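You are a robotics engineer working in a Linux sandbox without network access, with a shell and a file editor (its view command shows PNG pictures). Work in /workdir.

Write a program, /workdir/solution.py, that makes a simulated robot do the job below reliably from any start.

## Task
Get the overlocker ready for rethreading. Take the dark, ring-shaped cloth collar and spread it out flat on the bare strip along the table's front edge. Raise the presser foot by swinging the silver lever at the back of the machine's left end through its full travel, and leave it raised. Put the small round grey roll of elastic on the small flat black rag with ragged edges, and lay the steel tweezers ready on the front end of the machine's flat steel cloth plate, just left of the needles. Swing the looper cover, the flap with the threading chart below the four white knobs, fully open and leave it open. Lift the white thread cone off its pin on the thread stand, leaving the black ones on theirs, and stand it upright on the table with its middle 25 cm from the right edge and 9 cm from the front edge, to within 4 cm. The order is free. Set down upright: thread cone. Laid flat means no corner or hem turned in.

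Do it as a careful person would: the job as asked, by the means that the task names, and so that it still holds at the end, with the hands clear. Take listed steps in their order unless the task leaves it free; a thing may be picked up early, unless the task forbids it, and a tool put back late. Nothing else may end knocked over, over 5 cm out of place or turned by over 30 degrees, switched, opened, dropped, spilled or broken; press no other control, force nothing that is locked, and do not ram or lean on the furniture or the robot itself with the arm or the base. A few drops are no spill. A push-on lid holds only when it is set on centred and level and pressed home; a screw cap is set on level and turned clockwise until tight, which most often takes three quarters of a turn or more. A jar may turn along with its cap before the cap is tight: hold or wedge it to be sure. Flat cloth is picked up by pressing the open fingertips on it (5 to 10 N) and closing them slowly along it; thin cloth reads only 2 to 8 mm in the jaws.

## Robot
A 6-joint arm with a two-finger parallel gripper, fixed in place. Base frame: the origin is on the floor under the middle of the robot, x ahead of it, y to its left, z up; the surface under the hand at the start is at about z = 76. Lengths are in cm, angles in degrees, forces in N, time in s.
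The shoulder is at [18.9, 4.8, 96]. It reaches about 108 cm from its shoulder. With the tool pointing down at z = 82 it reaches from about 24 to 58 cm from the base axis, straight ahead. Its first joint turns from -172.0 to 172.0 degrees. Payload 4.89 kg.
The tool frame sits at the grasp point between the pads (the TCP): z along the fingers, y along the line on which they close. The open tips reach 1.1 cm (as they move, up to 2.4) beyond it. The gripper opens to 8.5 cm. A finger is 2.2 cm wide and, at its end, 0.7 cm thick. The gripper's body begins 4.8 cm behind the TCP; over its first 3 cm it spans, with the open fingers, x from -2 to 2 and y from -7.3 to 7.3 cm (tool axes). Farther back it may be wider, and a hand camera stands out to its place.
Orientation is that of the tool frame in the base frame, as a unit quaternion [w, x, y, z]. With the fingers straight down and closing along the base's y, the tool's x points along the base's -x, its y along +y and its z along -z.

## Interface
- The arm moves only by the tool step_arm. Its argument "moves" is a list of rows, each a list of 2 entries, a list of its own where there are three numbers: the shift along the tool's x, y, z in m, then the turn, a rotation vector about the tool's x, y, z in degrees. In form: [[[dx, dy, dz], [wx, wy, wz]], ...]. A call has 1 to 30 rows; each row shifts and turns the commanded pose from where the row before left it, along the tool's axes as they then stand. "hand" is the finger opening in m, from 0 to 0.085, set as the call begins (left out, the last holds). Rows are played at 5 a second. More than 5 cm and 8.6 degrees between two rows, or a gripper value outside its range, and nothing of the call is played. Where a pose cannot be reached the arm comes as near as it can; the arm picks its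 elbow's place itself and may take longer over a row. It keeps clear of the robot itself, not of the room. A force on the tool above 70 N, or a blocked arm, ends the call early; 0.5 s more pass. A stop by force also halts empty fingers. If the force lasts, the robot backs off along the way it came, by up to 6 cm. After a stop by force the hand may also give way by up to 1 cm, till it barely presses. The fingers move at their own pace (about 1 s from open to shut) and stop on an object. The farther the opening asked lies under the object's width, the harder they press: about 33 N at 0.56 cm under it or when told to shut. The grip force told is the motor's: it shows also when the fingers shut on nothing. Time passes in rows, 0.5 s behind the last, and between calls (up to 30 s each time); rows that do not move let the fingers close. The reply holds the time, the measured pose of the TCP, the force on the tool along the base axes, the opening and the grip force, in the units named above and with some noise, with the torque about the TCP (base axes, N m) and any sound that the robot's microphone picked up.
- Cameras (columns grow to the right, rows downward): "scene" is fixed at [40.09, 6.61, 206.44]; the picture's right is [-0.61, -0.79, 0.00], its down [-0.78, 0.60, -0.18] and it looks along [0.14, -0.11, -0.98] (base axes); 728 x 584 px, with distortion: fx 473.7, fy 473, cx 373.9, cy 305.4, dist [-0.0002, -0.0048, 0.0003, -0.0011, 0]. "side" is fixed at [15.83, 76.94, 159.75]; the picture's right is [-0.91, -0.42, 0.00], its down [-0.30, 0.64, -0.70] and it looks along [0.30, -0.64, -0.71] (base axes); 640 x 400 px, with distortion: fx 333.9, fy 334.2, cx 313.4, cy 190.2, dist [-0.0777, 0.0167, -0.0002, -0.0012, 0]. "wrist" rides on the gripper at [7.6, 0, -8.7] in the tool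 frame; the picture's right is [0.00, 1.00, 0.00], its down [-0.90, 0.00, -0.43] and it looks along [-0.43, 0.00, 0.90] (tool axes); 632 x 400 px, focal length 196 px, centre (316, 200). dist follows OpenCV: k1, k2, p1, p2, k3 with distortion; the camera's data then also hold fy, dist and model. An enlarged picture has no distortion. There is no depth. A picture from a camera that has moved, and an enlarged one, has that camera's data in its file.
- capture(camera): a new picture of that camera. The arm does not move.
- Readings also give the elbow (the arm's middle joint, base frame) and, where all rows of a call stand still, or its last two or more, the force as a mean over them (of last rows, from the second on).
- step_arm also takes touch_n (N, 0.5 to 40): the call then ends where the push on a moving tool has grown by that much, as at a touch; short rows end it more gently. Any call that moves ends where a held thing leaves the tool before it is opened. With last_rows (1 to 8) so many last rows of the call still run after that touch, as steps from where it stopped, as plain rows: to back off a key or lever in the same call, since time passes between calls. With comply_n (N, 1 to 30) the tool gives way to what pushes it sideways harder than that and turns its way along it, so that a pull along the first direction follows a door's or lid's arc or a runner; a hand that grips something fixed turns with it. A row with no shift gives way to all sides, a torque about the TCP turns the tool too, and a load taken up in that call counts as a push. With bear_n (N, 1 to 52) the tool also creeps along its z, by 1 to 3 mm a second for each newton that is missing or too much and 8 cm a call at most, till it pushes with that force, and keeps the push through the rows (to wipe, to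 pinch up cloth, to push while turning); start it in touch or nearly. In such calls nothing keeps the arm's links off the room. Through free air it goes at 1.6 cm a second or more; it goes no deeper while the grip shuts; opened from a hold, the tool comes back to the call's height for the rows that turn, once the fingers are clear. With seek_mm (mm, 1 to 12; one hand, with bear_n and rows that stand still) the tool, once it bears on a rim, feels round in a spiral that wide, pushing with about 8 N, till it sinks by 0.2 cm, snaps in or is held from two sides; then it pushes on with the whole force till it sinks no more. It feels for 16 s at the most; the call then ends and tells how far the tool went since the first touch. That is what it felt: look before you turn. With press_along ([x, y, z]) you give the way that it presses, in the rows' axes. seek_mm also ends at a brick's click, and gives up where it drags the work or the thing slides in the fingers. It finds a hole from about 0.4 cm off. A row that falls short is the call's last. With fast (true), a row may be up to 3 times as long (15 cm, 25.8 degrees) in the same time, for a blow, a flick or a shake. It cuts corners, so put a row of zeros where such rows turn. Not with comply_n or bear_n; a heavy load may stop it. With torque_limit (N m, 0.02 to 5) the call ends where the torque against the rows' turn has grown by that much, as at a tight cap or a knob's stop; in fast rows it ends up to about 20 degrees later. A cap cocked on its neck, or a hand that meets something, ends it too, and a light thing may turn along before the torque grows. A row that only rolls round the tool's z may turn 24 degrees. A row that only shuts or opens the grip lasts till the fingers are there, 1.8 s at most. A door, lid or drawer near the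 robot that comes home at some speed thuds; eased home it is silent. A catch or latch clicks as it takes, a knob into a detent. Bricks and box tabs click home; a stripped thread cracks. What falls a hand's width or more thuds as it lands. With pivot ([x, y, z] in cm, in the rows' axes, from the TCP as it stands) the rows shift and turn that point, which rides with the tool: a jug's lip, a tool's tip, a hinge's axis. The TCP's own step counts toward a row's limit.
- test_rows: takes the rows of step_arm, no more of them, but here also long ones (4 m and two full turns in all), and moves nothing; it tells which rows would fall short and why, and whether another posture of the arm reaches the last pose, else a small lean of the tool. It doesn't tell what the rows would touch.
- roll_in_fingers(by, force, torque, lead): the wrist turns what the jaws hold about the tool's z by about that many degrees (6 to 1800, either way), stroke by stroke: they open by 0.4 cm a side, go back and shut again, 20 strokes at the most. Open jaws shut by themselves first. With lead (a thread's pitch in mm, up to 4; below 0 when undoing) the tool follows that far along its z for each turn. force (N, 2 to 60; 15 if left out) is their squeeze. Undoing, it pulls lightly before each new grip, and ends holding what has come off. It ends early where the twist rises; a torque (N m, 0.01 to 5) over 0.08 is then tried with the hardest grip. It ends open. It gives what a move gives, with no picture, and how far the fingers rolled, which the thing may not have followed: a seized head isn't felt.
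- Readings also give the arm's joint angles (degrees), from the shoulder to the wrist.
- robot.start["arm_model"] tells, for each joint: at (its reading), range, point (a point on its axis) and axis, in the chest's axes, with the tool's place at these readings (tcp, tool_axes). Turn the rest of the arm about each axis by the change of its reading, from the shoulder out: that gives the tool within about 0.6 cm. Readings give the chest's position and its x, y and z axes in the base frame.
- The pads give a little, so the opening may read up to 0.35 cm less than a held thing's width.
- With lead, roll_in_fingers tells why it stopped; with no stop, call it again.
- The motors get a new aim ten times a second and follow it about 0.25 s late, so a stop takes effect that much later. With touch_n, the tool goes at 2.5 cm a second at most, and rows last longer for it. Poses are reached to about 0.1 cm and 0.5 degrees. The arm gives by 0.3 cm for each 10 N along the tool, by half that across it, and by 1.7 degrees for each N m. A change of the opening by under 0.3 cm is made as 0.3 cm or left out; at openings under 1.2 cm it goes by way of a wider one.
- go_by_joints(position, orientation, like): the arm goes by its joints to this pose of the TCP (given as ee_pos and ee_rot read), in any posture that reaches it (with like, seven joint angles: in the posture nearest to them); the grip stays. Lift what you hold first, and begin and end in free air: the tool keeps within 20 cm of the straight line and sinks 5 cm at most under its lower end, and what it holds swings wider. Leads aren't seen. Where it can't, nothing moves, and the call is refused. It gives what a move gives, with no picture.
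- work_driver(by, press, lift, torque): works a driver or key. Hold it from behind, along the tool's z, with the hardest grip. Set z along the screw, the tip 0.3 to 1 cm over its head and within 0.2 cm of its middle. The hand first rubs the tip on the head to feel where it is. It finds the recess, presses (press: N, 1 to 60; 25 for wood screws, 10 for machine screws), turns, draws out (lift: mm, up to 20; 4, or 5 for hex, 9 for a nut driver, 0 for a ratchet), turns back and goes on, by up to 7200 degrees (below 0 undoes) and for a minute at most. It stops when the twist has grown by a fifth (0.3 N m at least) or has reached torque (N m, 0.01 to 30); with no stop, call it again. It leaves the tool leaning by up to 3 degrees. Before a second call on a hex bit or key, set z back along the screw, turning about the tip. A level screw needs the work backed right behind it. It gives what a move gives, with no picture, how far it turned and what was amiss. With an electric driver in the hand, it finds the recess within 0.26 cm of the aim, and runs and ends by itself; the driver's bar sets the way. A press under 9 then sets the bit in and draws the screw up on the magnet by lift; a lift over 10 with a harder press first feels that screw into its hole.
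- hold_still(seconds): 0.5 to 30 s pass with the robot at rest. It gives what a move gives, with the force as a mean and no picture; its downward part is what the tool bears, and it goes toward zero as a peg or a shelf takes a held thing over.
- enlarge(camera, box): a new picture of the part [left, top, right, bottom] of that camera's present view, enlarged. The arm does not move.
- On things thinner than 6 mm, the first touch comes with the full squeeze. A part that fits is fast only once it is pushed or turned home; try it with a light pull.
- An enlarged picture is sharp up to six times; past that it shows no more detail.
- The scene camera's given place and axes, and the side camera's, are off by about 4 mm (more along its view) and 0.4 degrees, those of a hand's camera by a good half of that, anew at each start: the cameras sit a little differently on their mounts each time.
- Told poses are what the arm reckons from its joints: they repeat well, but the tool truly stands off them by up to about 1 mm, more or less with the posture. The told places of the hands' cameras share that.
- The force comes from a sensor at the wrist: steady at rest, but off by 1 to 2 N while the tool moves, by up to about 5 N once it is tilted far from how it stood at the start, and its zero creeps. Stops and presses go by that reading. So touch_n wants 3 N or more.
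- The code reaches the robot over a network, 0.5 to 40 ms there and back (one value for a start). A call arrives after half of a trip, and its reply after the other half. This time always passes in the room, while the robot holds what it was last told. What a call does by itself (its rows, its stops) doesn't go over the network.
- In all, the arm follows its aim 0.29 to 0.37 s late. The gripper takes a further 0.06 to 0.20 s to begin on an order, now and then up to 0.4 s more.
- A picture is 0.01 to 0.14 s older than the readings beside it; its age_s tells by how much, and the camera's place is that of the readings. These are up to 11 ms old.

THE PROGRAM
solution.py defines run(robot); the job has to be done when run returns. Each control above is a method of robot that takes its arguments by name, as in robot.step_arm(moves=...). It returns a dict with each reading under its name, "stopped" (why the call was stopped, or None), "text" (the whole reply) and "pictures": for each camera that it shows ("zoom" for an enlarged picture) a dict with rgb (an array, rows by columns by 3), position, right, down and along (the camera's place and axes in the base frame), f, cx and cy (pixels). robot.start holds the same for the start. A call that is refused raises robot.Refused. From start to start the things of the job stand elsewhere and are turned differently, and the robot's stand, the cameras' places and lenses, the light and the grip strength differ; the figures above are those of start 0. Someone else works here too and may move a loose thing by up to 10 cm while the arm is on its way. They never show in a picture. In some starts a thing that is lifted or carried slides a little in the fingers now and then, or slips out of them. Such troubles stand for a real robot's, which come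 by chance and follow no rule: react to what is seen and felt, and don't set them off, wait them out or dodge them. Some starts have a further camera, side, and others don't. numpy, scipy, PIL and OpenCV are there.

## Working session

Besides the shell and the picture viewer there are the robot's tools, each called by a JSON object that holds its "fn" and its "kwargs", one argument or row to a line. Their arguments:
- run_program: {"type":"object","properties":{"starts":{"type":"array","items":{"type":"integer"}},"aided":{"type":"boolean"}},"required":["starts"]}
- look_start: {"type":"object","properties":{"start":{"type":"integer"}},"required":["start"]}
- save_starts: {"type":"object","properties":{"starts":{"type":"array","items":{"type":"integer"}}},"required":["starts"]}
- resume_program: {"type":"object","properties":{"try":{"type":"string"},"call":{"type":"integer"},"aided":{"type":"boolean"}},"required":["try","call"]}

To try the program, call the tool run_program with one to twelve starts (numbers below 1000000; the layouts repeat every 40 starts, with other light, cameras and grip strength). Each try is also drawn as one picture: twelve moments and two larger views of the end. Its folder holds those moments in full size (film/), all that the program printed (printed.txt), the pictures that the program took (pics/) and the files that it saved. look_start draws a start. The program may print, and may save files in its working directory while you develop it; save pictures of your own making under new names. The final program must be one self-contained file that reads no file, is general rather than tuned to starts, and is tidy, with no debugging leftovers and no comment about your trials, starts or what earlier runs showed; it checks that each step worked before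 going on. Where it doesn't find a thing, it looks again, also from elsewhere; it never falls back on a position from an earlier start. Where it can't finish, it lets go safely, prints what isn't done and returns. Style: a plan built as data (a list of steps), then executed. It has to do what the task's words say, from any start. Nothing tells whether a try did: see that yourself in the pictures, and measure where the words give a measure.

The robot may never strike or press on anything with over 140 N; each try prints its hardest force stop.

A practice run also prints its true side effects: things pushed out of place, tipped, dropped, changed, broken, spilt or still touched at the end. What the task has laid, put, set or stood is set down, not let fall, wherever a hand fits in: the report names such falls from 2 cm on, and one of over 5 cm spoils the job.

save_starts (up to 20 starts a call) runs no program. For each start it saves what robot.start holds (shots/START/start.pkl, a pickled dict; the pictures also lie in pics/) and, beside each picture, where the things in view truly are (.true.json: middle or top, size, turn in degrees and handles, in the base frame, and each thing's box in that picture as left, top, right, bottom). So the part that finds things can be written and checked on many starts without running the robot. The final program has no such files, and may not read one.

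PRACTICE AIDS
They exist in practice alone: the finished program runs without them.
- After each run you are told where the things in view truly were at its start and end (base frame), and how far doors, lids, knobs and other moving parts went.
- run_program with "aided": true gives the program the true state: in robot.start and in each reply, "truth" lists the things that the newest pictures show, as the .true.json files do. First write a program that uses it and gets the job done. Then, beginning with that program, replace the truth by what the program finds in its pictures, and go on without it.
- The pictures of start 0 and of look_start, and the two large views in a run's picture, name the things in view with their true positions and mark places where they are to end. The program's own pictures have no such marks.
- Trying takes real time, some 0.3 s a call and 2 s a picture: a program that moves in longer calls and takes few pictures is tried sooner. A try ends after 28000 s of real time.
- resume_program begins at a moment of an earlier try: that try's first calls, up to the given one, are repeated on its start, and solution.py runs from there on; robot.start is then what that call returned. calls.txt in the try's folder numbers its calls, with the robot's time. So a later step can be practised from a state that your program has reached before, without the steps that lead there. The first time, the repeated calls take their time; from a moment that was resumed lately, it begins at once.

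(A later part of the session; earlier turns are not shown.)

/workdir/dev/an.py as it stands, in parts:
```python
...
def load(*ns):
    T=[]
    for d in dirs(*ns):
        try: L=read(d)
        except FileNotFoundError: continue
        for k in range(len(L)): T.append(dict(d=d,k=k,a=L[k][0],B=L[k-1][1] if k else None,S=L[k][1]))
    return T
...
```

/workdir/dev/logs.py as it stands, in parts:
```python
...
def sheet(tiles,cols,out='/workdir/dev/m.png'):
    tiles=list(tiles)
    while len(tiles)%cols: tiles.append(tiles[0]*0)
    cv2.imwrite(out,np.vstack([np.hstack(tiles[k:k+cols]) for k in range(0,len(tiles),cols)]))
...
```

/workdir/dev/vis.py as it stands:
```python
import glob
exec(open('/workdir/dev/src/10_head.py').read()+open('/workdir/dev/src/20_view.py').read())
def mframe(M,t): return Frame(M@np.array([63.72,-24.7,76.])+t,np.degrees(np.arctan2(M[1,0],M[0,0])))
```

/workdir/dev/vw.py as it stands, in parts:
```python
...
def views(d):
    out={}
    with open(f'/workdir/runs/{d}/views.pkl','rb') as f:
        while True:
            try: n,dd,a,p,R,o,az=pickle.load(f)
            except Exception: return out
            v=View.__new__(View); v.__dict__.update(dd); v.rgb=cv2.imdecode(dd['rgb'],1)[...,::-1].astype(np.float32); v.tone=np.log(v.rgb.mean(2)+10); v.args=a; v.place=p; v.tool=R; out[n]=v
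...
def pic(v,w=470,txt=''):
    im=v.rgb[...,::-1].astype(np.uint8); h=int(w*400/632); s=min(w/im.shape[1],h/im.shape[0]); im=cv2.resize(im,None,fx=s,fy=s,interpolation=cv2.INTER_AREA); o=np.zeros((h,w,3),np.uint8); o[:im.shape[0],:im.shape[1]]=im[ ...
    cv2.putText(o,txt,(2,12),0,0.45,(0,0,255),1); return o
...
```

```bash
cd /workdir; sed -n 252,313p runs/036_start44/log.txt | cut -c1-220; ls runs/036_start44 runs/036_start44/film
```

```text
STEP lay the tweezers on the cloth plate
      play 12 None  [-14.04  -1.95  28.68] F [0.2, 0.7, 0.5] op 0.0 t 330.6 
    find_tweezers #31 (array([-20.54,  -7.18,   0.  ]), array([ 0.95, -0.31,  0.  ]))
      play 4 None  [-17.21  -7.2   15.29] F [0.6, 1.2, 0.3] op 0.0 t 332.7 
    find_tweezers #32 (array([-20.67,  -7.21,   0.  ]), array([ 0.95, -0.3 ,  0.  ]))
      play 4 2.2  [-22.93  -6.5    5.03] F [0.1, 0.7, 0.4] op 2.18 t 334.5 
      play 7 None {'touch_n': 4.0} [-23.05  -6.41   2.45] F [0.5, 0.5, 0.6] op 2.18 t 336.6 
      play 4 0.0  [-23.05  -6.41   2.45] F [0.7, 0.7, 0.7] op 0.35 t 338.5 
    pick_tweezers #32 2.5
      play 3 None  [-23.09  -6.38   6.42] F [0.4, 0.7, -0.5] op 0.35 t 339.7 
      play 3 None  [-26.07  -6.45  11.45] F [1.4, 0.5, -0.8] op 0.35 t 341.0 
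      play 4 None  [-15.96   6.08  13.05] F [0.8, 0.5, -0.1] op 0.35 t 342.5 
      play 18 None  [-11.52  18.61  13.06] F [-0.6, 0.1, 0.5] op 0.0 t 346.4 stopped in row 16: the held thing left the tool; the commanded pose is
      play 2 None  [-11.54  18.61  13.07] F [-0.4, 0.4, 0.6] op 0.0 t 347.4 
      play 3 2.5  [-11.54  18.61  13.07] F [-0.6, 0.2, 0.6] op 2.5 t 349.1 
      play 9 None {'touch_n': 15} [-14.36  19.84  21.41] F [-0.3, 1.1, -0.2] op 2.5 t 353.4 
      play 18 None  [-14.99  17.04  13.93] F [1.4, 0.9, -0.3] op 2.5 t 357.6 
      play 3 None  [-17.04  17.04  24.04] F [0.5, 1.1, 0.2] op 2.5 t 359.2 
STEP lay the tweezers on the cloth plate
      play 7 None  [-19.49  -7.21  28.47] F [0.3, 0.5, 1.0] op 2.5 t 361.3 
    find_tweezers #33 None
      play 2 None  [-13.91  -2.05  28.52] F [0.1, 0.3, -0.2] op 2.5 t 363.0 
    find_tweezers #34 (array([-5.79, 12.76,  0.  ]), array([ 0.29, -0.96,  0.  ]))
      play 5 None  [-8.67 12.76 18.05] F [-0.4, 0.8, 0.3] op 2.5 t 365.2 
    find_tweezers #35 (array([-5.83, 12.94,  0.  ]), array([ 0.3 , -0.95,  0.  ]))
      play 10 2.2  [-5.84 13.01  5.08] F [0.8, 0.8, 0.6] op 2.18 t 368.2 
      play 7 None {'touch_n': 4.0} [-5.83 13.03  4.5 ] F [0.1, 0.5, 1.2] op 2.18 t 369.5 stopped in row 4: the force on the tool changed by as much as was aske
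      play 2 None  [-5.84 12.94  7.53] F [0.2, 0.6, -0.7] op 2.18 t 370.6 
      play 2 2.2  [-6.56 15.33  5.05] F [0.8, 0.3, 0.5] op 2.18 t 371.6 
      play 7 None {'touch_n': 4.0} [-6.64 15.38  3.95] F [-0.3, 0.2, 0.1] op 2.15 t 373.2 stopped in row 5: the force on the tool changed by as much as was aske
      play 2 None  [-6.52 15.34  6.96] F [0.3, 0.6, 0.1] op 2.18 t 374.3 
      play 2 2.2  [-7.19 17.23  5.09] F [0.9, 0.3, 0.5] op 2.18 t 375.4 
      play 7 None {'touch_n': 4.0} [-7.22 17.26  2.73] F [0.4, -0.2, 0.5] op 2.18 t 377.8 stopped in row 7: the force on the tool changed by as much as was aske
      play 4 0.0  [-7.21 17.26  2.74] F [1.2, 0.2, 0.8] op 0.82 t 379.9 
    pick_tweezers #35 4.5
      play 3 None  [-7.18 17.25  6.8 ] F [0.2, 0.3, -0.5] op 0.82 t 381.1 
      play 9 None  [-9.26 17.19 10.21] F [0.3, 0.4, 0.4] op 0.0 t 383.0 stopped in row 7: the held thing left the tool; the commanded pose is 
      play 2 None  [-9.26 17.19 10.21] F [0.4, 0.3, 0.4] op 0.0 t 384.1 
      play 3 2.5  [-9.26 17.19 10.21] F [0.5, 0.3, 0.7] op 2.5 t 386.0 
      play 10 None {'touch_n': 15} [-9.29 17.19 19.21] F [-0.1, 0.3, -0.8] op 2.5 t 390.3 
      play 3 None  [-16.97  17.13  23.99] F [0.9, 0.9, 0.8] op 2.5 t 391.5 
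STEP lay the tweezers on the cloth plate
      play 3 None  [-9.7  12.78 29.87] F [0.3, 0.5, 0.7] op 2.5 t 392.8 
    find_tweezers #36 (array([-0.04, 15.88,  0.  ]), array([0.04, 1.  , 0.  ]))
      play 3 None  [-7.79 15.91 19.81] F [-0.7, 0.3, 0.7] op 2.5 t 394.5 
    find_tweezers #37 (array([7.98, 7.75, 0.  ]), array([-1.  ,  0.06,  0.  ]))
      play 6 2.2  [ 1.38 11.43 12.66] F [-0.4, 1.2, 0.4] op 2.18 t 396.2 stopped in row 5: the force on the tool passed its limit at 70 N (the 
      play 2 None  [ 1.09 11.47 12.84] F [-0.7, 0.9, 0.5] op 2.18 t 397.3 
      play 3 4.68  [ 1.14 11.8  12.88] F [-5.3, 8.4, 0.7] op 4.6 t 398.9 
      play 9 None {'touch_n': 15} [-0.35 11.48 21.7 ] F [0.7, 0.6, -0.3] op 4.68 t 403.2 
      play 5 None  [-17.02  11.48  24.  ] F [0.9, 1.1, -0.2] op 4.68 t 404.9 
STEP lay the tweezers on the cloth plate
      play 3 None  [-8.8  15.9  30.91] F [0.1, 0.2, -0.1] op 4.68 t 406.2 
    find_tweezers #38 (array([11.89,  6.78,  0.  ]), array([ 0.95, -0.31,  0.  ]))
      play 4 None  [-7.12  6.78 22.6 ] F [-1.2, 1.2, 0.8] op 4.68 t 408.1 
    find_tweezers #39 (array([ 7.43, 10.43,  0.  ]), array([-1.  , -0.05,  0.  ]))
      play 7 2.2  [ 0.06  8.3  16.33] F [-3.0, 1.1, 2.1] op 2.15 t 409.6 stopped in row 5: the force on the tool passed its limit at 70 N (the 
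      play 2 None  [ 0.05  8.29 16.33] F [-2.5, 1.9, 1.4] op 2.15 t 410.7 
      play 3 4.65  [ 0.06  9.29 16.22] F [-17.6, 22.8, -1.2] op 4.17 t 416.8 
      play 10 None {'touch_n': 15} [-2.87  8.28 24.69] F [-0.3, 0.7, -0.3] op 4.64 t 421.0 
      play 4 None  [-17.06   8.25  24.  ] F [0.8, 0.9, 0.4] op 4.64 t 422.5 
STEP lay the tweezers on the cloth plate
runs/036_start44:
calls.txt
film
film.png
log.txt
pics
printed.txt
solution.py
views.pkl

runs/036_start44/film:
00_0s.png
01_22s.png
02_62s.png
03_87s.png
04_114s.png
05_162s.png
06_204s.png
07_285s.png
08_353s.png
09_441s.png
10_612s.png
11_668s.png
```

```bash
cd /workdir; cat dev/kin.py | head -120; cat dev/vw.py; cat dev/logs.py
```

```text
import numpy as np
from scipy.spatial.transform import Rotation as Rot
from common import *
from lib0 import frame, unit, DOWN
# UR5e in base frame; joints (j1,j2,j3,j4,j5,j6) degrees as in the readings (third entry dropped)
def rot(a,t):
    a=np.asarray(a,float); K=np.array([[0,-a[2],a[1]],[a[2],0,-a[0]],[-a[1],a[0],0]]); return np.eye(3)+np.sin(t)*K+(1-np.cos(t))*K@K
LIM=np.array([[-170,170],[-95,112],[2,164],[-66,273],[-170,170],[-175,175]],float)
def fk(q):
    q=np.radians(q); o=np.array([6,0,96.]); f=np.array([np.cos(q[0]),np.sin(q[0]),0]); l=np.array([-f[1],f[0],0]); up=np.array([0,0,1.])
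    d=lambda a: f*np.sin(a)+up*np.cos(a)
    sh=o+13.8*l; e0=sh+42.5*d(q[1]); e=e0-13.1*l; w1=e+39.2*d(q[1]+q[2]); w2=w1+12.7*l
    a=q[1]+q[2]-q[3]+np.pi/2; ax=d(a); wc=w2+10*ax
    z=l*np.cos(q[4])+d(a+np.pi/2)*np.sin(q[4])
    return dict(o=o,sh=sh,e0=e0,e=e,w1=w1,w2=w2,wc=wc,z=z,ax=ax,l=l,tcp=wc+24.2*z)
def ik(p,R,wrist=1):
    z=R[:,2]; wc=np.asarray(p,float)-24.2*z-[6,0,96]
    r=np.hypot(wc[0],wc[1])
    if r<13.5: return None
    q1=np.arctan2(wc[1],wc[0])-np.arcsin(13.4/r); f=np.array([np.cos(q1),np.sin(q1),0]); l=np.array([-f[1],f[0],0])
    q5=wrist*np.arccos(np.clip(z@l,-1,1)); ax=wrist*np.cross(z,l); 
    n=np.linalg.norm(ax)
    if n<1e-6: return None
    ax/=n
    w=wc-10*ax; u,v=w@f,w[2]; D=np.hypot(u,v)
    c=(D*D-42.5**2-39.2**2)/(2*42.5*39.2)
    if abs(c)>1: return None
    q3=np.arccos(c); q2=np.arctan2(u,v)-np.arctan2(39.2*np.sin(q3),42.5+39.2*c)
    a=np.arctan2(ax@f,ax[2]); q4=q2+q3-a+np.pi/2
    q4=(np.degrees(q4)+76.5)%360-76.5
    x0=-ax; q6=np.arctan2(np.cross(x0,R[:,0])@z,x0@R[:,0])
    return np.array([np.degrees(q1),np.degrees(q2),np.degrees(q3),q4,np.degrees(q5),np.degrees(q6)])
def seg(a,b,r,n=None):
    n=n or int(np.linalg.norm(b-a)/2)+2
    return np.c_[np.linspace(a,b,n),np.full(n,r)]
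def arm_spheres(q):
    k=fk(q); l=k['l']
    return dict(upper=seg(k['sh'],k['e0'],5.6),elbow=seg(k['e0']+2*l,k['e'],6.2),fore=seg(k['e'],k['w1'],4.4),
      w1=seg(k['w1']-2*l,k['w2'],4.6),w2=seg(k['w2']-2.5*k['ax'],k['wc'],4.6),w3=seg(k['wc']-2.5*k['z'],k['wc']+9*k['z'],4.6))
def hand_spheres(p,R,op=8.5):
    S=[]
    for z in (-13,-11): S.append([0,0,z,4.0])
    for y in (-2,0,2): S+= [[0,y,-8.5,3.0]]
    h=op/2
    for s in (-1,1):
        S+=[[0,s*(2.9+h*.55),-7,2.0],[0,s*(2.5+h*.65),-5,2.0],[0,s*(h+1.5),-3,1.5]]
    for y in (-3,0,3): S+=[[8.0,y,-10,1.9]]
    S+=[[5,0,-11.5,1.8]]
    S=np.array(S,float); S[:,:3]=S[:,:3]@R.T+p
    return S
BOX=dict(table=[22,120,-70,52,70,76],body=[68.7,82.5,-40,-14,76,99.3],head=[68.7,82.5,-14,-7.8,87.5,99.3],nub=[68,70,-9.5,-7.5,88,90.5],
  plate=[61.5,86,-14.5,0,76,82.5],knobs=[64,69,-31,-18.4,92.2,95.2],guide=[66,69,-34,-13,96.5,99],cover=[66.3,69,-30.6,-15.6,78,89.5],
  orange=[89,106,-24,-3,76,85],wheel=[71,79,-43.5,-40,83,91],lampbase=[74,80,-38,-30,99,101.5],lever=[82,84,-9,-1.8,94.3,95.7],foot=[65,80,-12.8,-10.5,82,84.5])
CAP=dict(lamp=([68.2,-15,108.6],[62.8,-10.5,108.6],2.4),neck=([69.2,-16,108.5],[75,-24,107],0.8),neck2=([75,-24,107],[77,-31,101],0.8),screw=([75.8,-11,99],[75.8,-11,102],0.8),
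  rod=([72,-48.4,115],[84,-43.8,115],0.5),block=([84.6,-41.5,116],[84.6,-41.5,117],2),rod2=([85,-40,115],[91,-27,115],0.5),
  cone=([78.2,-57.4,94],[78.2,-57.4,103],2.3),pin=([78.2,-57.4,94],[78.2,-57.4,106.8],0.3),
  cone2=([93,-56,94],[93,-56,104],2.3),pole=([98,-48,76],[98,-48,140],1.2))
CYL=dict(dish=(78.2,-57.4,6.3,90.5,92.3),dish2=(93,-56,6.3,90.5,92.3))
def clear(S,skip=()):
    P,r=S[:,:3],S[:,3]; best=(99,None)
    for n,b in BOX.items():
        if n in skip: continue
        d=np.linalg.norm(np.maximum(0,np.maximum(np.array(b[0::2])-P,P-np.array(b[1::2]))),axis=1)-r; best=min(best,(d.min(),n))
    for n,(a,b,rr) in CAP.items():
        if n in skip: continue
        a=np.array(a,float);b=np.array(b,float); t=np.clip((P-a)@(b-a)/((b-a)@(b-a)),0,1)
        d=np.linalg.norm(P-a-t[:,None]*(b-a),axis=1)-r-rr; best=min(best,(d.min(),n))
    for n,(x,y,rr,z0,z1) in CYL.items():
        if n in skip: continue
        d=np.hypot(np.maximum(0,np.hypot(P[:,0]-x,P[:,1]-y)-rr),np.maximum(0,np.maximum(z0-P[:,2],P[:,2]-z1)))-r; best=min(best,(d.min(),n))
    return best
LAY=sorted(set((round(float(table_pose(load(i)[1])[0]),4),*np.round(table_pose(load(i)[1])[1][:2],1).tolist()) for i in range(40)))
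def check(lay,p,R,op=8.5,skip=(),wrist=1):
    a,tx,ty=lay; M=Rz(a); t=np.array([tx,ty,0]); q=ik(M@np.asarray(p,float)+t,M@R,wrist)
    if q is None: return None,(-99,'reach'),None
    lim=np.min(np.minimum(q-LIM[:,0],LIM[:,1]-q))
    best=(99,'')
    for n,S in arm_spheres(q).items():
        S=S.copy(); S[:,:3]=(S[:,:3]-t)@M; d,o=clear(S,[s for s in skip if s!='table']); best=min(best,(round(float(d),1),n+'-'+o))
    d,o=clear(hand_spheres(np.asarray(p,float),R,op),skip)
    return q,best,(round(float(d),1),o)
def report(p,R,op=8.5,skip=(),verbose=False):
    out=[check(l,p,R,op,skip) for l in LAY]
    if verbose:
        for l,o in zip(LAY,out): print('   ',l,None if o[0] is None else np.round(o[0]),o[1])
    ok=[o for o in out if o[0] is not None]
    if not ok: return 'unreachable'
    Q=np.array([o[0] for o in ok])
    return 'miss %d arm %s hand %s j3 %.0f..%.0f j4 %.0f..%.0f j5 %.0f..%.0f j6 %.0f..%.0f'%(len(out)-len(ok),min(o[1] for o in ok),ok[0][2],Q[:,2].min(),Q[:,2].max(),Q[:,3].min(),Q[:,3].max(),Q[:,4].min(),Q[:,4].max(),Q[:,5].min(),Q[:,5].max())
def lean(az,tilt,xs=-1):
    """fingers point toward azimuth az, tilted from vertical; closing axis level; xs=-1: camera under/behind, +1: above/ahead"""
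    a,t=np.radians(az),np.radians(tilt); h=np.array([np.cos(a),np.sin(a),0]); 
    return frame(h*np.sin(t)+np.array([0,0,-np.cos(t)]),xs*(h*np.cos(t)+np.array([0,0,np.sin(t)])))
if __name__=='__main__':
    print(ik([31.81,-30.96,117.28],DOWN)); print(ik([50,-24,92],frame([1,0,-1],[-1,0,0])), '[-63.5, 4.8, 0.0, 143.2, 172.0, 50.9, -55.0]')
    print(fk(ik([50,-24,92],frame([1,0,-1],[-1,0,0])))['tcp']); print(LAY)
    print('collar')
    for az,t in [(0,0),(-45,15),(-45,25),(-45,35),(0,20),(0,30),(-90,20),(-90,30),(-20,25)]:
        print(az,t,report([66.5,-4,84.5],lean(az,t),3,('plate',)),'|',report([66.5,-4,94],lean(az,t),0,('plate',))[:40])
    print('tweezers')
    for az,t in [(0,0),(-45,25),(0,20),(0,30),(0,40),(-90,20),(-90,30),(-20,25)]:
        print(az,t,report([65,-6,85],lean(az,t),3,('plate',)),'|',report([65,-6,90],lean(az,t),0,('plate',))[:40])
    print('lever')
    for az,t in [(0,0),(-45,15),(-45,25),(-45,35),(0,20),(0,30),(-90,20),(-90,30),(-20,25)]:
        print(az,t,report([83,-3,99],lean(az,t),0,('lever',)),'|',report([83,-4,93],lean(az,t),0,('lever',))[:70])
    print('cover')
    for az,t in [(0,30),(0,45),(0,60),(0,75),(0,90)]:
      for xs in (-1,1):
        print(az,t,xs,report([64,-27,90],lean(az,t,xs),0,('cover',)),'|',report([55,-27,82],lean(az,t,xs),0,('cover',))[:70])
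    print('cone')
    for az,t in [(0,0),(-30,30),(-30,45),(-30,60),(-30,75),(-30,90),(-45,60),(-45,75),(-45,90),(0,60),(0,90)]:
        print(az,t,report([78.2,-57.4,101],lean(az,t),6,('cone','pin')),'|',report([78.2,-57.4,117],lean(az,t),5,('cone','pin'))[:70],'|',report([31,-45,85],lean(az,t),5)[:100])
from vis import *
import pickle
from logs import sheet,dirs
def views(d):
    out={}
    with open(f'/workdir/runs/{d}/views.pkl','rb') as f:
        while True:
            try: n,dd,a,p,R,o,az=pickle.load(f)
            except Exception: return out
            v=View.__new__(View); v.__dict__.update(dd); v.rgb=cv2.imdecode(dd['rgb'],1)[...,::-1].astype(np.float32); v.tone=np.log(v.rgb.mean(2)+10); v.args=a; v.place=p; v.tool=R; out[n]=v
def top(v,c,half,z=0.4,size=200,gamma=0.55,txt=''):
    P=grid(c,half,half,2*half/(size-1),z); im=np.dstack([np.nan_to_num(v.sample(P,v.rgb[...,k])) for k in (2,1,0)]); im=(255*(im/255)**gamma).astype(np.uint8).copy()
    cv2.putText(im,txt,(2,12),0,0.4,(200,0,0),1); return im
def pic(v,w=470,txt=''):
    im=v.rgb[...,::-1].astype(np.uint8); h=int(w*400/632); s=min(w/im.shape[1],h/im.shape[0]); im=cv2.resize(im,None,fx=s,fy=s,interpolation=cv2.INTER_AREA); o=np.zeros((h,w,3),np.uint8); o[:im.shape[0],:im.shape[1]]=im[:h,:w]
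    cv2.putText(o,txt,(2,12),0,0.45,(0,0,255),1); return o
def logged(d,name):
    return [(int(l.split('#')[1].split()[0]),l.split(None,2)[2].strip()) for l in open(f'/workdir/runs/{d}/log.txt') if l.strip().startswith(name+' #')]
import pickle,glob,cv2,numpy as np,sys
def read(d):
    L=[]
    with open(f'/workdir/runs/{d}/log2.pkl','rb') as f:
        while True:
            try: L.append(pickle.load(f))
            except Exception: return L
def dirs(*ns): return [d.split('/')[-1] for n in ns for d in sorted(glob.glob(f'/workdir/runs/{n}_start*'),key=lambda d:int(d.split('start')[1]))]
def tile(S,nxt=None,txt='',size=200):
    im=(255*(S['im'][:,:,::-1]/255.)**0.5).astype(np.uint8).copy()
    px=lambda p:tuple(int(v) for v in ((np.array(p[:2])-S['o'])/0.1)[::-1])
    for i,c in enumerate(S.get('C',[])): cv2.putText(im,str(i),px(c),0,0.5,(0,255,0),1)
    if nxt and 'q' in nxt: q=np.array(nxt['q']); cv2.arrowedLine(im,px(q),px(q+2*np.array(nxt['n'])),(0,0,255),2,tipLength=0.3); cv2.circle(im,px(q),3,(0,0,255),-1)
    im=cv2.resize(im,(size,size),interpolation=cv2.INTER_AREA); cv2.putText(im,txt,(2,12),0,0.38,(200,0,0),1); return im
def sheet(tiles,cols,out='/workdir/dev/m.png'):
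    tiles=list(tiles)
    while len(tiles)%cols: tiles.append(tiles[0]*0)
    cv2.imwrite(out,np.vstack([np.hstack(tiles[k:k+cols]) for k in range(0,len(tiles),cols)]))
def pairs(*ns):
    for d in dirs(*ns):
        try: L=read(d)
        except FileNotFoundError: continue
        for k in range(1,len(L)): yield L[k-1][1],L[k][0],L[k][1],(d,k)
flat=lambda S:S['err']<1.0 and S['area']>122
```

View /workdir/runs/036_start44/film.png

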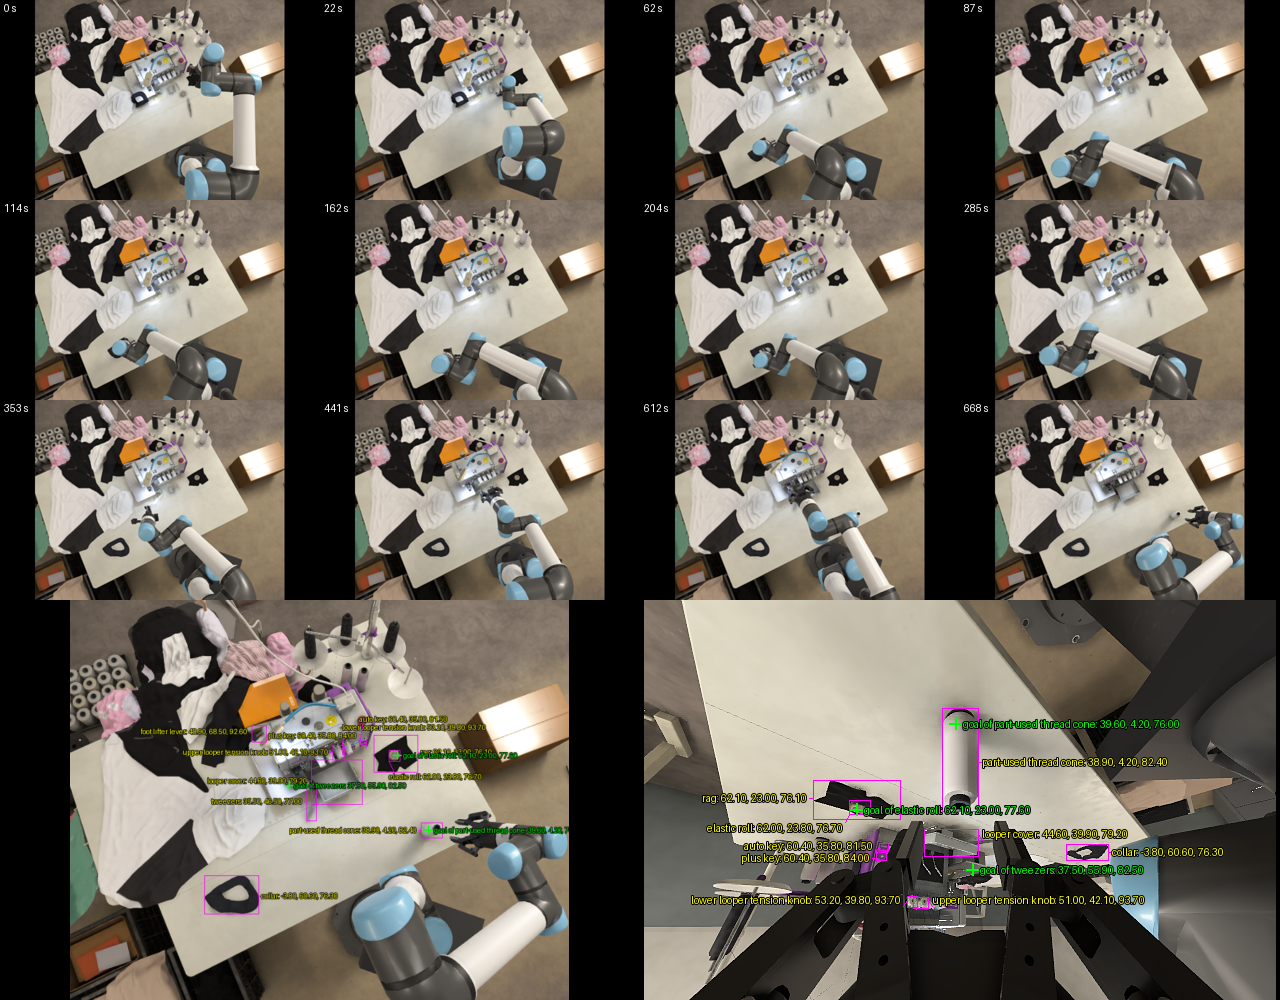

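```bash
cd /workdir/dev; cat > t1.py <<'E'
from vw import *
V=views('036_start44')
sheet([pic(V[n],632,str(n)) for n in (32,34,35,36,37,39)],2)
E
python t1.py; grep -n "tweezers" ../shots/0/pics/*scene.true.json | head; python - <<'E'
import json,glob
f=glob.glob('/workdir/shots/4/**/*scene*.true.json',recursive=True)
print(f); 
for t in json.load(open(f[0])): print(t) if 'tweez' in str(t) else None
E
```

```text
1:{"time_s": 0.0, "things": [{"name": "collar", "centre": [63.3, -1.9, 80.2], "corners": [[68.8, 2.4, 76.3], [59.6, 2.1, 78.9], [59.6, -7.6, 80.0], [66.8, -6.6, 82.6]], "top_z": 82.8, "own_corners": [[61.8, 0.7, 76.1], [60.1, -6.4, 77.1], [66.8, -6.6, 82.6], [68.8, 2.4, 76.3]], "lies_open": 0.67, "box": [328, 279, 376, 323]}, {"name": "sewing table front", "top": [35.5, -9.0, 76.0], "size": [114.0, 25.0], "yaw": -90.0}, {"name": "foot lifter lever", "centre": [83.0, -5.2, 95.0], "handles": [[83.1, -2.8, 95.0]], "moves": "turns", "axis": [-1.0, 0.0, 0.0], "pivot": [83.0, -9.0, 95.0], "now": -0.0, "shut_open": [0.0, 40.0], "box": [297, 209, 324, 232]}, {"name": "elastic roll", "centre": [51.1, -24.2, 76.6], "size": [4.0, 4.0, 1.2], "yaw": 83.0, "tilt": 0, "foot_top_z": [76.0, 77.2], "box": [435, 283, 449, 298]}, {"name": "rag", "centre": [60.2, -47.3, 76.2], "corners": [[65.9, -54.8, 76.1], [64.4, -40.1, 76.1], [58.2, -38.6, 76.1], [55.3, -53.9, 76.2]], "top_z": 76.6, "own_corners": [[58.2, -38.6, 76.1], [55.3, -53.9, 76.2], [65.9, -54.8, 76.1], [64.4, -40.1, 76.1]], "lies_open": 1.0, "box": [455, 189, 512, 242]}, {"name": "tweezers", "centre": [42.6, -24.4, 76.4], "size": [13.7, 0.7, 0.8], "yaw": -69.0, "tilt": 0, "foot_top_z": [76.0, 76.8], "box": [450, 293, 473, 336]}, {"name": "cloth plate", "top": [66.0, -7.0, 82.5], "size": [14.0, 9.0], "yaw": -90.0}, {"name":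 "looper cover", "centre": [66.7, -23.4, 84.5], "handles": [[65.4, -26.8, 88.9]], "moves": "turns", "axis": [0.0, -1.0, 0.0], "pivot": [66.4, -23.0, 77.7], "now": -0.0, "shut_open": [0.0, 80.0], "box": [383, 216, 429, 265]}, {"name": "part-used thread cone", "centre": [78.2, -57.4, 98.4], "size": [4.6, 4.6, 12.8], "yaw": -30.0, "tilt": 0, "foot_top_z": [92.0, 104.8], "box": [475, 89, 501, 130]}, {"name": "lamp head", "centre": [65.2, -12.2, 108.6], "moves": "turns", "axis": [-0.75, 0.66, 0.0], "pivot": [69.2, -15.9, 108.5], "now": 0.0, "shut_open": [-50.0, 50.0], "box": [367, 217, 387, 263]}, {"name": "machine thread", "centre": [70.8, -38.5, 106.5], "corners": [[73.7, -47.6, 114.5], [67.8, -29.3, 98.7], [67.8, -29.3, 98.7], [73.7, -47.6, 114.5]], "top_z": 114.5, "box": [428, 106, 484, 202]}, {"name": "lower looper tension knob", "centre": [65.8, -29.5, 93.7], "handles": [[64.9, -29.5, 93.7]], "moves": "turns", "axis": [1.0, 0.0, 0.0], "pivot": [66.0, -29.5, 93.7], "now": 0.0, "shut_open": [-120.0, 120.0], "box": [422, 210, 438, 227]}, {"name": "upper looper tension knob", "centre": [65.8, -26.3, 93.7], "handles": [[64.9, -26.3, 93.7]], "moves": "turns", "axis": [1.0, 0.0, 0.0], "pivot": [66.0, -26.3, 93.7], "now": 0.0, "shut_open": [-120.0, 120.0], "box": [412, 216, 429, 234]}, {"name": "right needle tension knob", "centre": [65.8, -23.1, 93.7], "handles": [[64.9, -23.1, 93.7]], "moves": "turns", "axis": [1.0, 0.0, 0.0], "pivot": [66.0, -23.1, 93.7], "now": 0.0, "shut_open": [-120.0, 120.0], "box": [403, 224, 419, 242]}, {"name": "tweezers arm", "centre": [41.9, -24.4, 76.4], "moves": "turns", "axis": [0.0, 0.0, 1.0], "pivot": [40.3, -19.2, 76.3], "now": -0.0, "shut_open": [0.0, 4.0], "box": [454, 294, 477, 331]}, {"name": "left needle tension knob", "centre": [65.8, -19.9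, 93.7], "handles": [[64.9, -19.9, 93.7]], "moves": "turns", "axis": [1.0, 0.0, 0.0], "pivot": [66.0, -19.9, 93.7], "now": 0.0, "shut_open": [-120.0, 120.0], "box": [393, 232, 409, 249]}]}
['/workdir/shots/4/pics/000_scene.true.json']
```

View /workdir/dev/m.png

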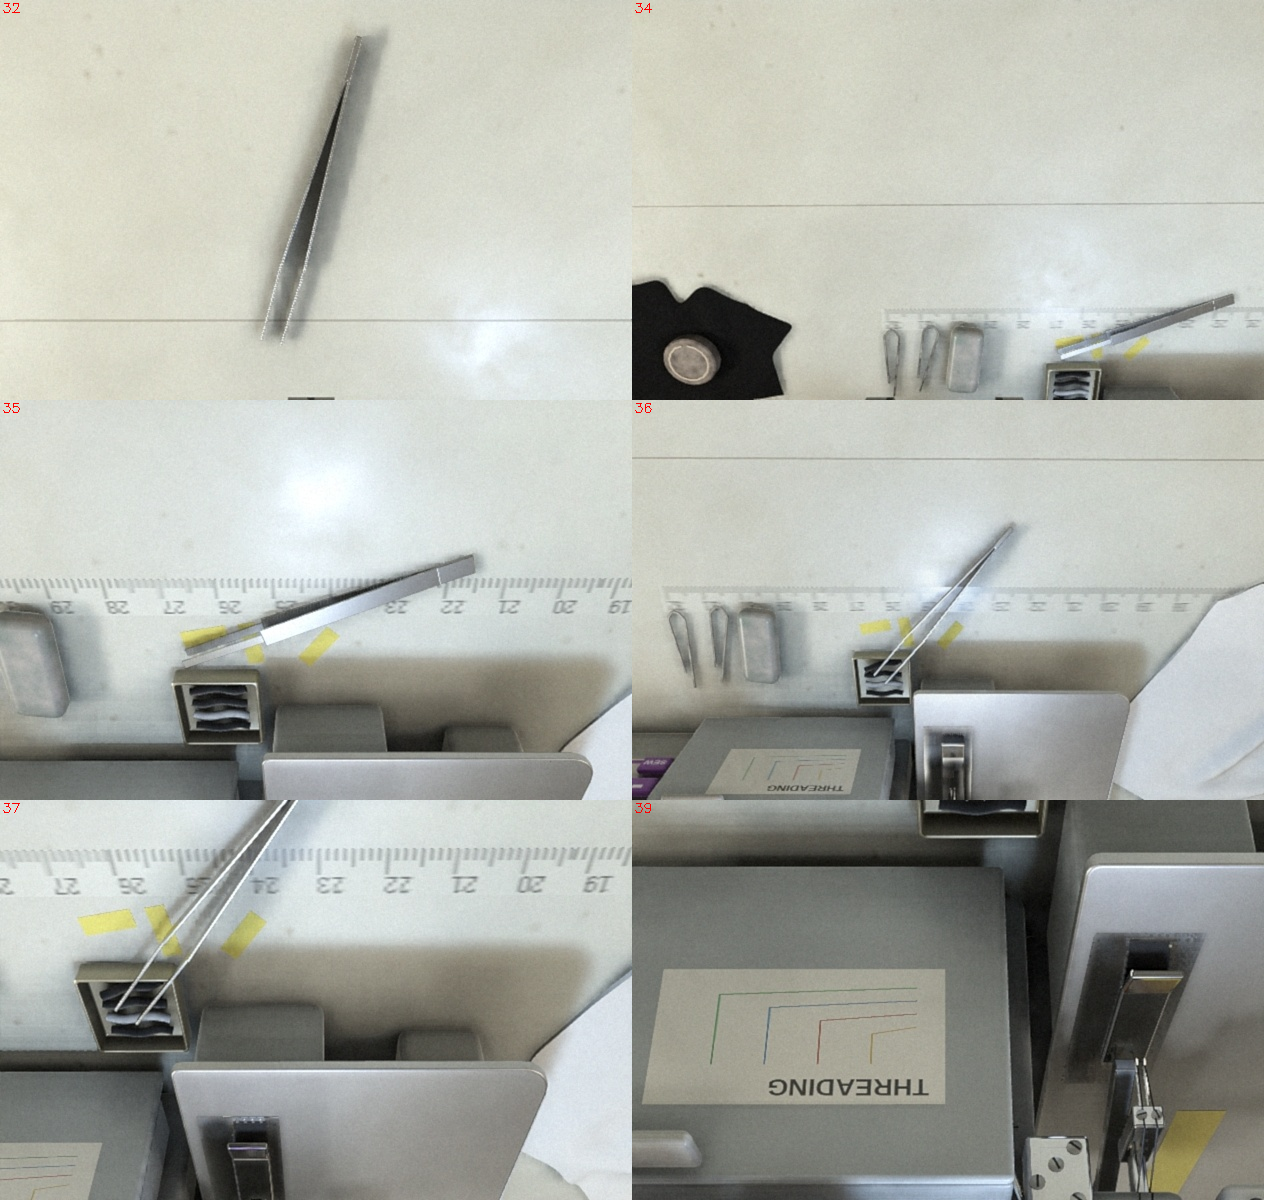

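```bash
cd /workdir; grep -l "left the tool" runs/*/printed.txt runs/*/log.txt 2>/dev/null | sed 's/\/[a-z]*.txt//' | sort -u; for f in $(grep -l "left the tool" runs/0[23]*/log.txt); do echo == $f; grep -B4 "left the tool" $f | grep play | cut -c1-150; done; grep -h "slid" runs/*/printed.txt | sort | uniq -c; ls runs | wc -l
```

```text
runs/010_start10
runs/025_start110
runs/025_start114
runs/025_start115
runs/025_start86
runs/025_start87
runs/025_start89
runs/026_start13
runs/026_start2
runs/026_start5
runs/027_start5
runs/036_start44
== runs/025_start110/log.txt
    try: return _play(self,rows,opening,**o)
  File "solution.py", line 490, in play
== runs/025_start114/log.txt
      play 4 3  [ 14.2  -32.68  24.15] F [0.2, 0.7, 2.2] op 3.85 t 170.2 
      play 11 None {'touch_n': 12} [ 14.17 -32.75  39.86] F [0.0, 0.8, 1.4] op 3.35 t 177.1 
      play 5 None {'touch_n': 6} [ 12.24 -34.06  39.92] F [1.3, 4.4, 1.3] op 3.27 t 179.5 
      play 11 None  [  8.37 -35.11  33.88] F [2.6, 2.5, 3.5] op 2.92 t 181.7 stopped in row 6: the held thing left the tool; the commanded pose is 
    try: return _play(self,rows,opening,**o)
  File "solution.py", line 490, in play
    try: return _play(self,rows,opening,**o)
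  File "solution.py", line 490, in play
== runs/025_start115/log.txt
    try: return _play(self,rows,opening,**o)
  File "solution.py", line 490, in play
== runs/025_start86/log.txt
      play 11 2.2  [-7.61  1.96  4.99] F [0.6, -0.1, 0.2] op 2.07 t 75.1 
      play 7 None {'touch_n': 4.0} [-7.65  2.04  2.52] F [-0.1, -0.1, 0.5] op 2.07 t 77.1 
      play 4 0.0  [-7.65  2.05  2.52] F [0.3, 0.1, 0.5] op 0.33 t 79.3 
      play 3 None  [-7.65  2.05  6.55] F [0.3, -0.4, -0.3] op 0.0 t 80.5 stopped in row 3: the held thing left the tool; the commanded pose is 
    try: return _play(self,rows,opening,**o)
  File "solution.py", line 490, in play
== runs/025_start87/log.txt
    try: return _play(self,rows,opening,**o)
  File "solution.py", line 490, in play
    try: return _play(self,rows,opening,**o)
  File "solution.py", line 490, in play
    try: return _play(self,rows,opening,**o)
  File "solution.py", line 490, in play
    try: return _play(self,rows,opening,**o)
  File "solution.py", line 490, in play
== runs/025_start89/log.txt
    try: return _play(self,rows,opening,**o)
  File "solution.py", line 490, in play
== runs/026_start13/log.txt
    try: return _play(self,rows,opening,**o)
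  File "solution.py", line 491, in play
    try: return _play(self,rows,opening,**o)
  File "solution.py", line 491, in play
== runs/026_start2/log.txt
    try: return _play(self,rows,opening,**o)
  File "solution.py", line 491, in play
== runs/026_start5/log.txt
    try: return _play(self,rows,opening,**o)
  File "solution.py", line 491, in play
== runs/027_start5/log.txt
    try: return _play(self,rows,opening,**o)
  File "solution.py", line 491, in play
== runs/036_start44/log.txt
      play 3 None  [-23.09  -6.38   6.42] F [0.4, 0.7, -0.5] op 0.35 t 339.7 
      play 3 None  [-26.07  -6.45  11.45] F [1.4, 0.5, -0.8] op 0.35 t 341.0 
      play 4 None  [-15.96   6.08  13.05] F [0.8, 0.5, -0.1] op 0.35 t 342.5 
      play 18 None  [-11.52  18.61  13.06] F [-0.6, 0.1, 0.5] op 0.0 t 346.4 stopped in row 16: the held thing left the tool; the commanded pose is
      play 7 None {'touch_n': 4.0} [-7.22 17.26  2.73] F [0.4, -0.2, 0.5] op 2.18 t 377.8 stopped in row 7: the force on the tool changed by as much a
      play 4 0.0  [-7.21 17.26  2.74] F [1.2, 0.2, 0.8] op 0.82 t 379.9 
      play 3 None  [-7.18 17.25  6.8 ] F [0.2, 0.3, -0.5] op 0.82 t 381.1 
      play 9 None  [-9.26 17.19 10.21] F [0.3, 0.4, 0.4] op 0.0 t 383.0 stopped in row 7: the held thing left the tool; the commanded pose is 
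109
```

```bash
cd /workdir; cat dev/devlog.py; cat dev/h7.py; cat dev/build.sh; cat dev/mock.py | head -80
```

```text
# dev logging
import pickle as _pk, functools as _ft, time as _tm, traceback as _tb
np.set_printoptions(precision=2,suppress=True,linewidth=200)
def note(*a): open('log.txt','a').write(' '.join(str(x) for x in a)+'\n')
_H={}
def _wrap(name):
    f=globals()[name]
    def g(*a,**k):
        r=f(*a,**k); s=r
        if name=='find_collar' and r is not None: c=r[0]; s='area %.1f spread %.1f fit %.0f dent %.2f kink %.3f U %.2f mid %s cut %s'%(c.area,c.spread,c.fit,c.dent,c.kink,c.unevenness(),c.middle,r[1])
        if name=='find_knobs': s=r is not None
        note('   ',name,'#%d'%_H.get('n',0),s); return r
    globals()[name]=g
for _n in 'camera_offset find_table find_knobs find_rag find_roll find_tweezers find_cone find_draped_band find_collar cone_in_hand pick_tweezers cover_is_ajar smooth_out lay_out_again'.split(): _wrap(_n)
_zoom=Hand.zoom
def _z(self,*a,**k):
    v=_zoom(self,*a,**k); _H['n']=_H.get('n',0)+1
    w=View.__new__(View); w.__dict__.update(v.__dict__); d=dict(v.__dict__); d['rgb']=cv2.imencode('.jpg',v.rgb[...,::-1].astype(np.uint8),[1,95])[1]; d['tone']=None
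    with open('views.pkl','ab') as f: _pk.dump((_H['n'],d,a,self.place,self.axes,self.frame.origin,self.frame.azimuth),f)
    return v
Hand.zoom=_z
_play=Hand.play
def _p(self,rows,opening=None,**o):
    try: return _play(self,rows,opening,**o)
    finally:
        R=self.reading; note('      play',len(rows),opening,{k:v for k,v in o.items() if k!='press_along'} or '',self.place,'F',R['force'],'op',R['opening'],'t',R['clock'],(R['stopped'] or '')[:70])
Hand.play=_p
def _c(step):
    def act(job): note('STEP',step.goal); step.act(job)
    def check(job): r=step.check(job); note('CHECK',step.goal,r); return r
    return step._replace(act=act,check=check)
PLAN=[_c(s) for s in PLAN]; SURVEY=_c(SURVEY)

def setup(robot,origin,az=0):
    job=Job(robot); job.hand.frame=Frame(np.array(origin,float),az); return job
def szoom(job,cam,target,half):
    import json
    P=job.cams[cam]; ax=np.array([P['right'],P['down'],P['along']]); x,y,z=ax@(job.hand.frame.to_base(target)-np.array(P['position'])); u,v,s=P['cx']+P['f']*x/z,P['cy']+P['f']*y/z,P['f']*half/z
    H,W=P['rgb'].shape[:2]; box=np.clip([u-1.3*s,v-s,u+1.3*s,v+s],0,[W,H,W,H])
    return job.robot.enlarge(camera=cam,box=[int(b) for b in box])
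def run(robot):
    job=setup(robot,(63.72,5.3,76)); hand=job.hand; note(hand.place,robot.start['joint angles'] if 'joint angles' in robot.start else list(robot.start))
    p,ax=hand.place,hand.axes; back=-unit(ax[:,2]*[1,1,0])
    def t(name,*way): note(name,robot.test_rows(moves=hand.rows(way,2,8)[:30])['text'][:420])
    t('old',(p+5*back+2*UP,ax),(p+6*back+10*UP,ax))
    t('up',(p+9*UP,ax))
    t('up16',(p+16*UP,ax))
    for f in (30,50,60,70):
        t('f%d'%f,(p,lean(f,67)),(p+9*UP,lean(f,67)))
        t('f%d back'%f,(p,lean(f,67)),(p-5*heading(f)+2*UP,lean(f,67)),(p-6*heading(f)+10*UP,lean(f,67)))
#!/bin/bash
cd /workdir/dev; cat src/*.py "$@" > /workdir/solution.py; python -c "import ast;ast.parse(open('/workdir/solution.py').read())"; python -m pyflakes /workdir/solution.py 2>/dev/null | head
import sys,os,pickle,traceback,numpy as np,cv2
from scipy.spatial.transform import Rotation as Rot
os.chdir('/tmp'); 
G={}; exec(''.join(open(f'/workdir/dev/src/{f}').read() for f in sorted(os.listdir('/workdir/dev/src'))+['../'+x for x in sys.argv[3:]]),G)
TR=[]
class Refused(Exception): pass
class R:
    Refused=Refused
    def __init__(s):
        s.start=pickle.load(open('/workdir/shots/0/start.pkl','rb')); s.p=np.array(s.start['ee_pos']); w,x,y,z=s.start['ee_rot']; s.R=Rot.from_quat([x,y,z,w]); s.op=8.5; s.n=0
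    def step_arm(s,moves,hand=None,touch_n=None,bear_n=None,press_along=None,fast=False):
        assert 1<=len(moves)<=30; s.n+=1
        for d,w in moves:
            assert np.linalg.norm(d)<=(0.15 if fast else 0.05) and np.linalg.norm(w)<=8.6,(d,w); s.p=s.p+s.R.apply(d)*100; s.R=s.R*Rot.from_rotvec(np.radians(w)); TR.append((s.p.copy(),s.R.as_matrix(),s.op,[f.name for f in traceback.extract_stack() if f.filename=='<string>']))
        st=None; fr=[f.name for f in traceback.extract_stack()]; line=[f.line for f in traceback.extract_stack() if f.filename=='<string>']
        if hand is not None:
            assert 0<=hand<=0.085; s.op=hand*100
            if 'grip' in fr: s.op=3.9 if 'put_roll_on_rag' in fr or 'grip_cone' in fr else 3.4 if 'open_cover' in fr else 0.4
        if touch_n and ('lower' in fr or 'raise_presser_foot' in fr or 'open_cover' in fr): st='as was asked'
        x,y,z,w=s.R.as_quat(); return dict(ee_pos=s.p.tolist(),ee_rot=[w,x,y,z],opening=s.op,force=[0,0,0],moment=[0,0,0],stopped=st,clock=0,text='',grasp_force=0)
    def test_rows(s,moves): assert len(moves)<=30; return dict(text='every row is in reach')
    def capture(s,camera): return dict(pictures=s.start['pictures'])
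    def enlarge(s,camera,box):
        assert 0<=box[0]<box[2]<=632 and 0<=box[1]<box[3]<=400,box
        k=632/(box[2]-box[0]); A=s.R.apply(G['CAMERA_AXES'])
        return dict(pictures=dict(zoom=dict(rgb=np.random.randint(150,200,(400,632,3),np.uint8),position=s.p+s.R.apply(G['CAMERA_PLACE']),right=A[0],down=A[1],along=A[2],f=196*k,cx=(316-box[0])*k,cy=(200-box[1])*k)))
v=G['vec']; rng=np.random.default_rng(int(sys.argv[1]) if len(sys.argv)>1 else 0); P=float(sys.argv[2]) if len(sys.argv)>2 else 0
def patch(n,f):
    o=G[n]
    def g(*a,**k): o(*a,**k); return None if rng.random()<P else f(*a,**k)
    G[n]=g
def knobs(view):
    d=np.array([[0,y,17.65] for y in (-4.8,-1.6,1.6,4.8)])+[41.7,45.3,0]-view.eye; return [G['unit'](x) for x in d]
patch('find_knobs',knobs); patch('find_rag',lambda *a:v(-3.5,-22.6,0)); patch('find_roll',lambda vw,c,h,floor=0:v(-3.5,-22.6,.2) if floor else v(-15,0,0))
patch('find_tweezers',lambda vw,c,h,floor=0,az=0:(G['PLATE_MIDDLE'] if floor else v(-20,0,0),G['heading'](rng.uniform(0,360))))
patch('find_draped_band',lambda vw:v(-1.3,18.4,6.6)); patch('find_cone',lambda vs,c,h,z:v(14.5,-32.7,16) if len(vs)>1 else c+v(rng.uniform(0,3),0,0))
def collar(vw,c,h,t):
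    pts=G['grid'](t.to_base(G['COLLAR_GOAL']),13,13,.1,.4); m=np.zeros(pts.shape[:2],np.uint8); cv2.ellipse(m,(130,130),(int(rng.uniform(60,95)),65),0,0,360,1,-1)
    if rng.random()<.7: cv2.ellipse(m,(140,130),(40,25),0,0,360,0,-1)
    if rng.random()<.2:
        m[:]=0; A=G['turn_about'](G['UP'],rng.uniform(0,360))[:2,:2]; cv2.fillPoly(m,[np.round((p@A.T*10.15+130)[:,::-1]).astype(np.int32) for p in (G['smoothed'](G['resampled'](G['COLLAR_HEM'],.2),3),G['COLLAR_HOLE'])],1)
    return G['Collar'](m>0,pts),False
patch('find_collar',collar)
pr=print
def show(*a):
    pr(*a); e=sys.exc_info()[1]
    if e is not None and not isinstance(e,G['Trouble']): traceback.print_exc()
G['print']=show
r=R(); G['run'](r); print('calls',r.n)

pickle.dump(TR,open('/tmp/traj.pkl','wb'))
```

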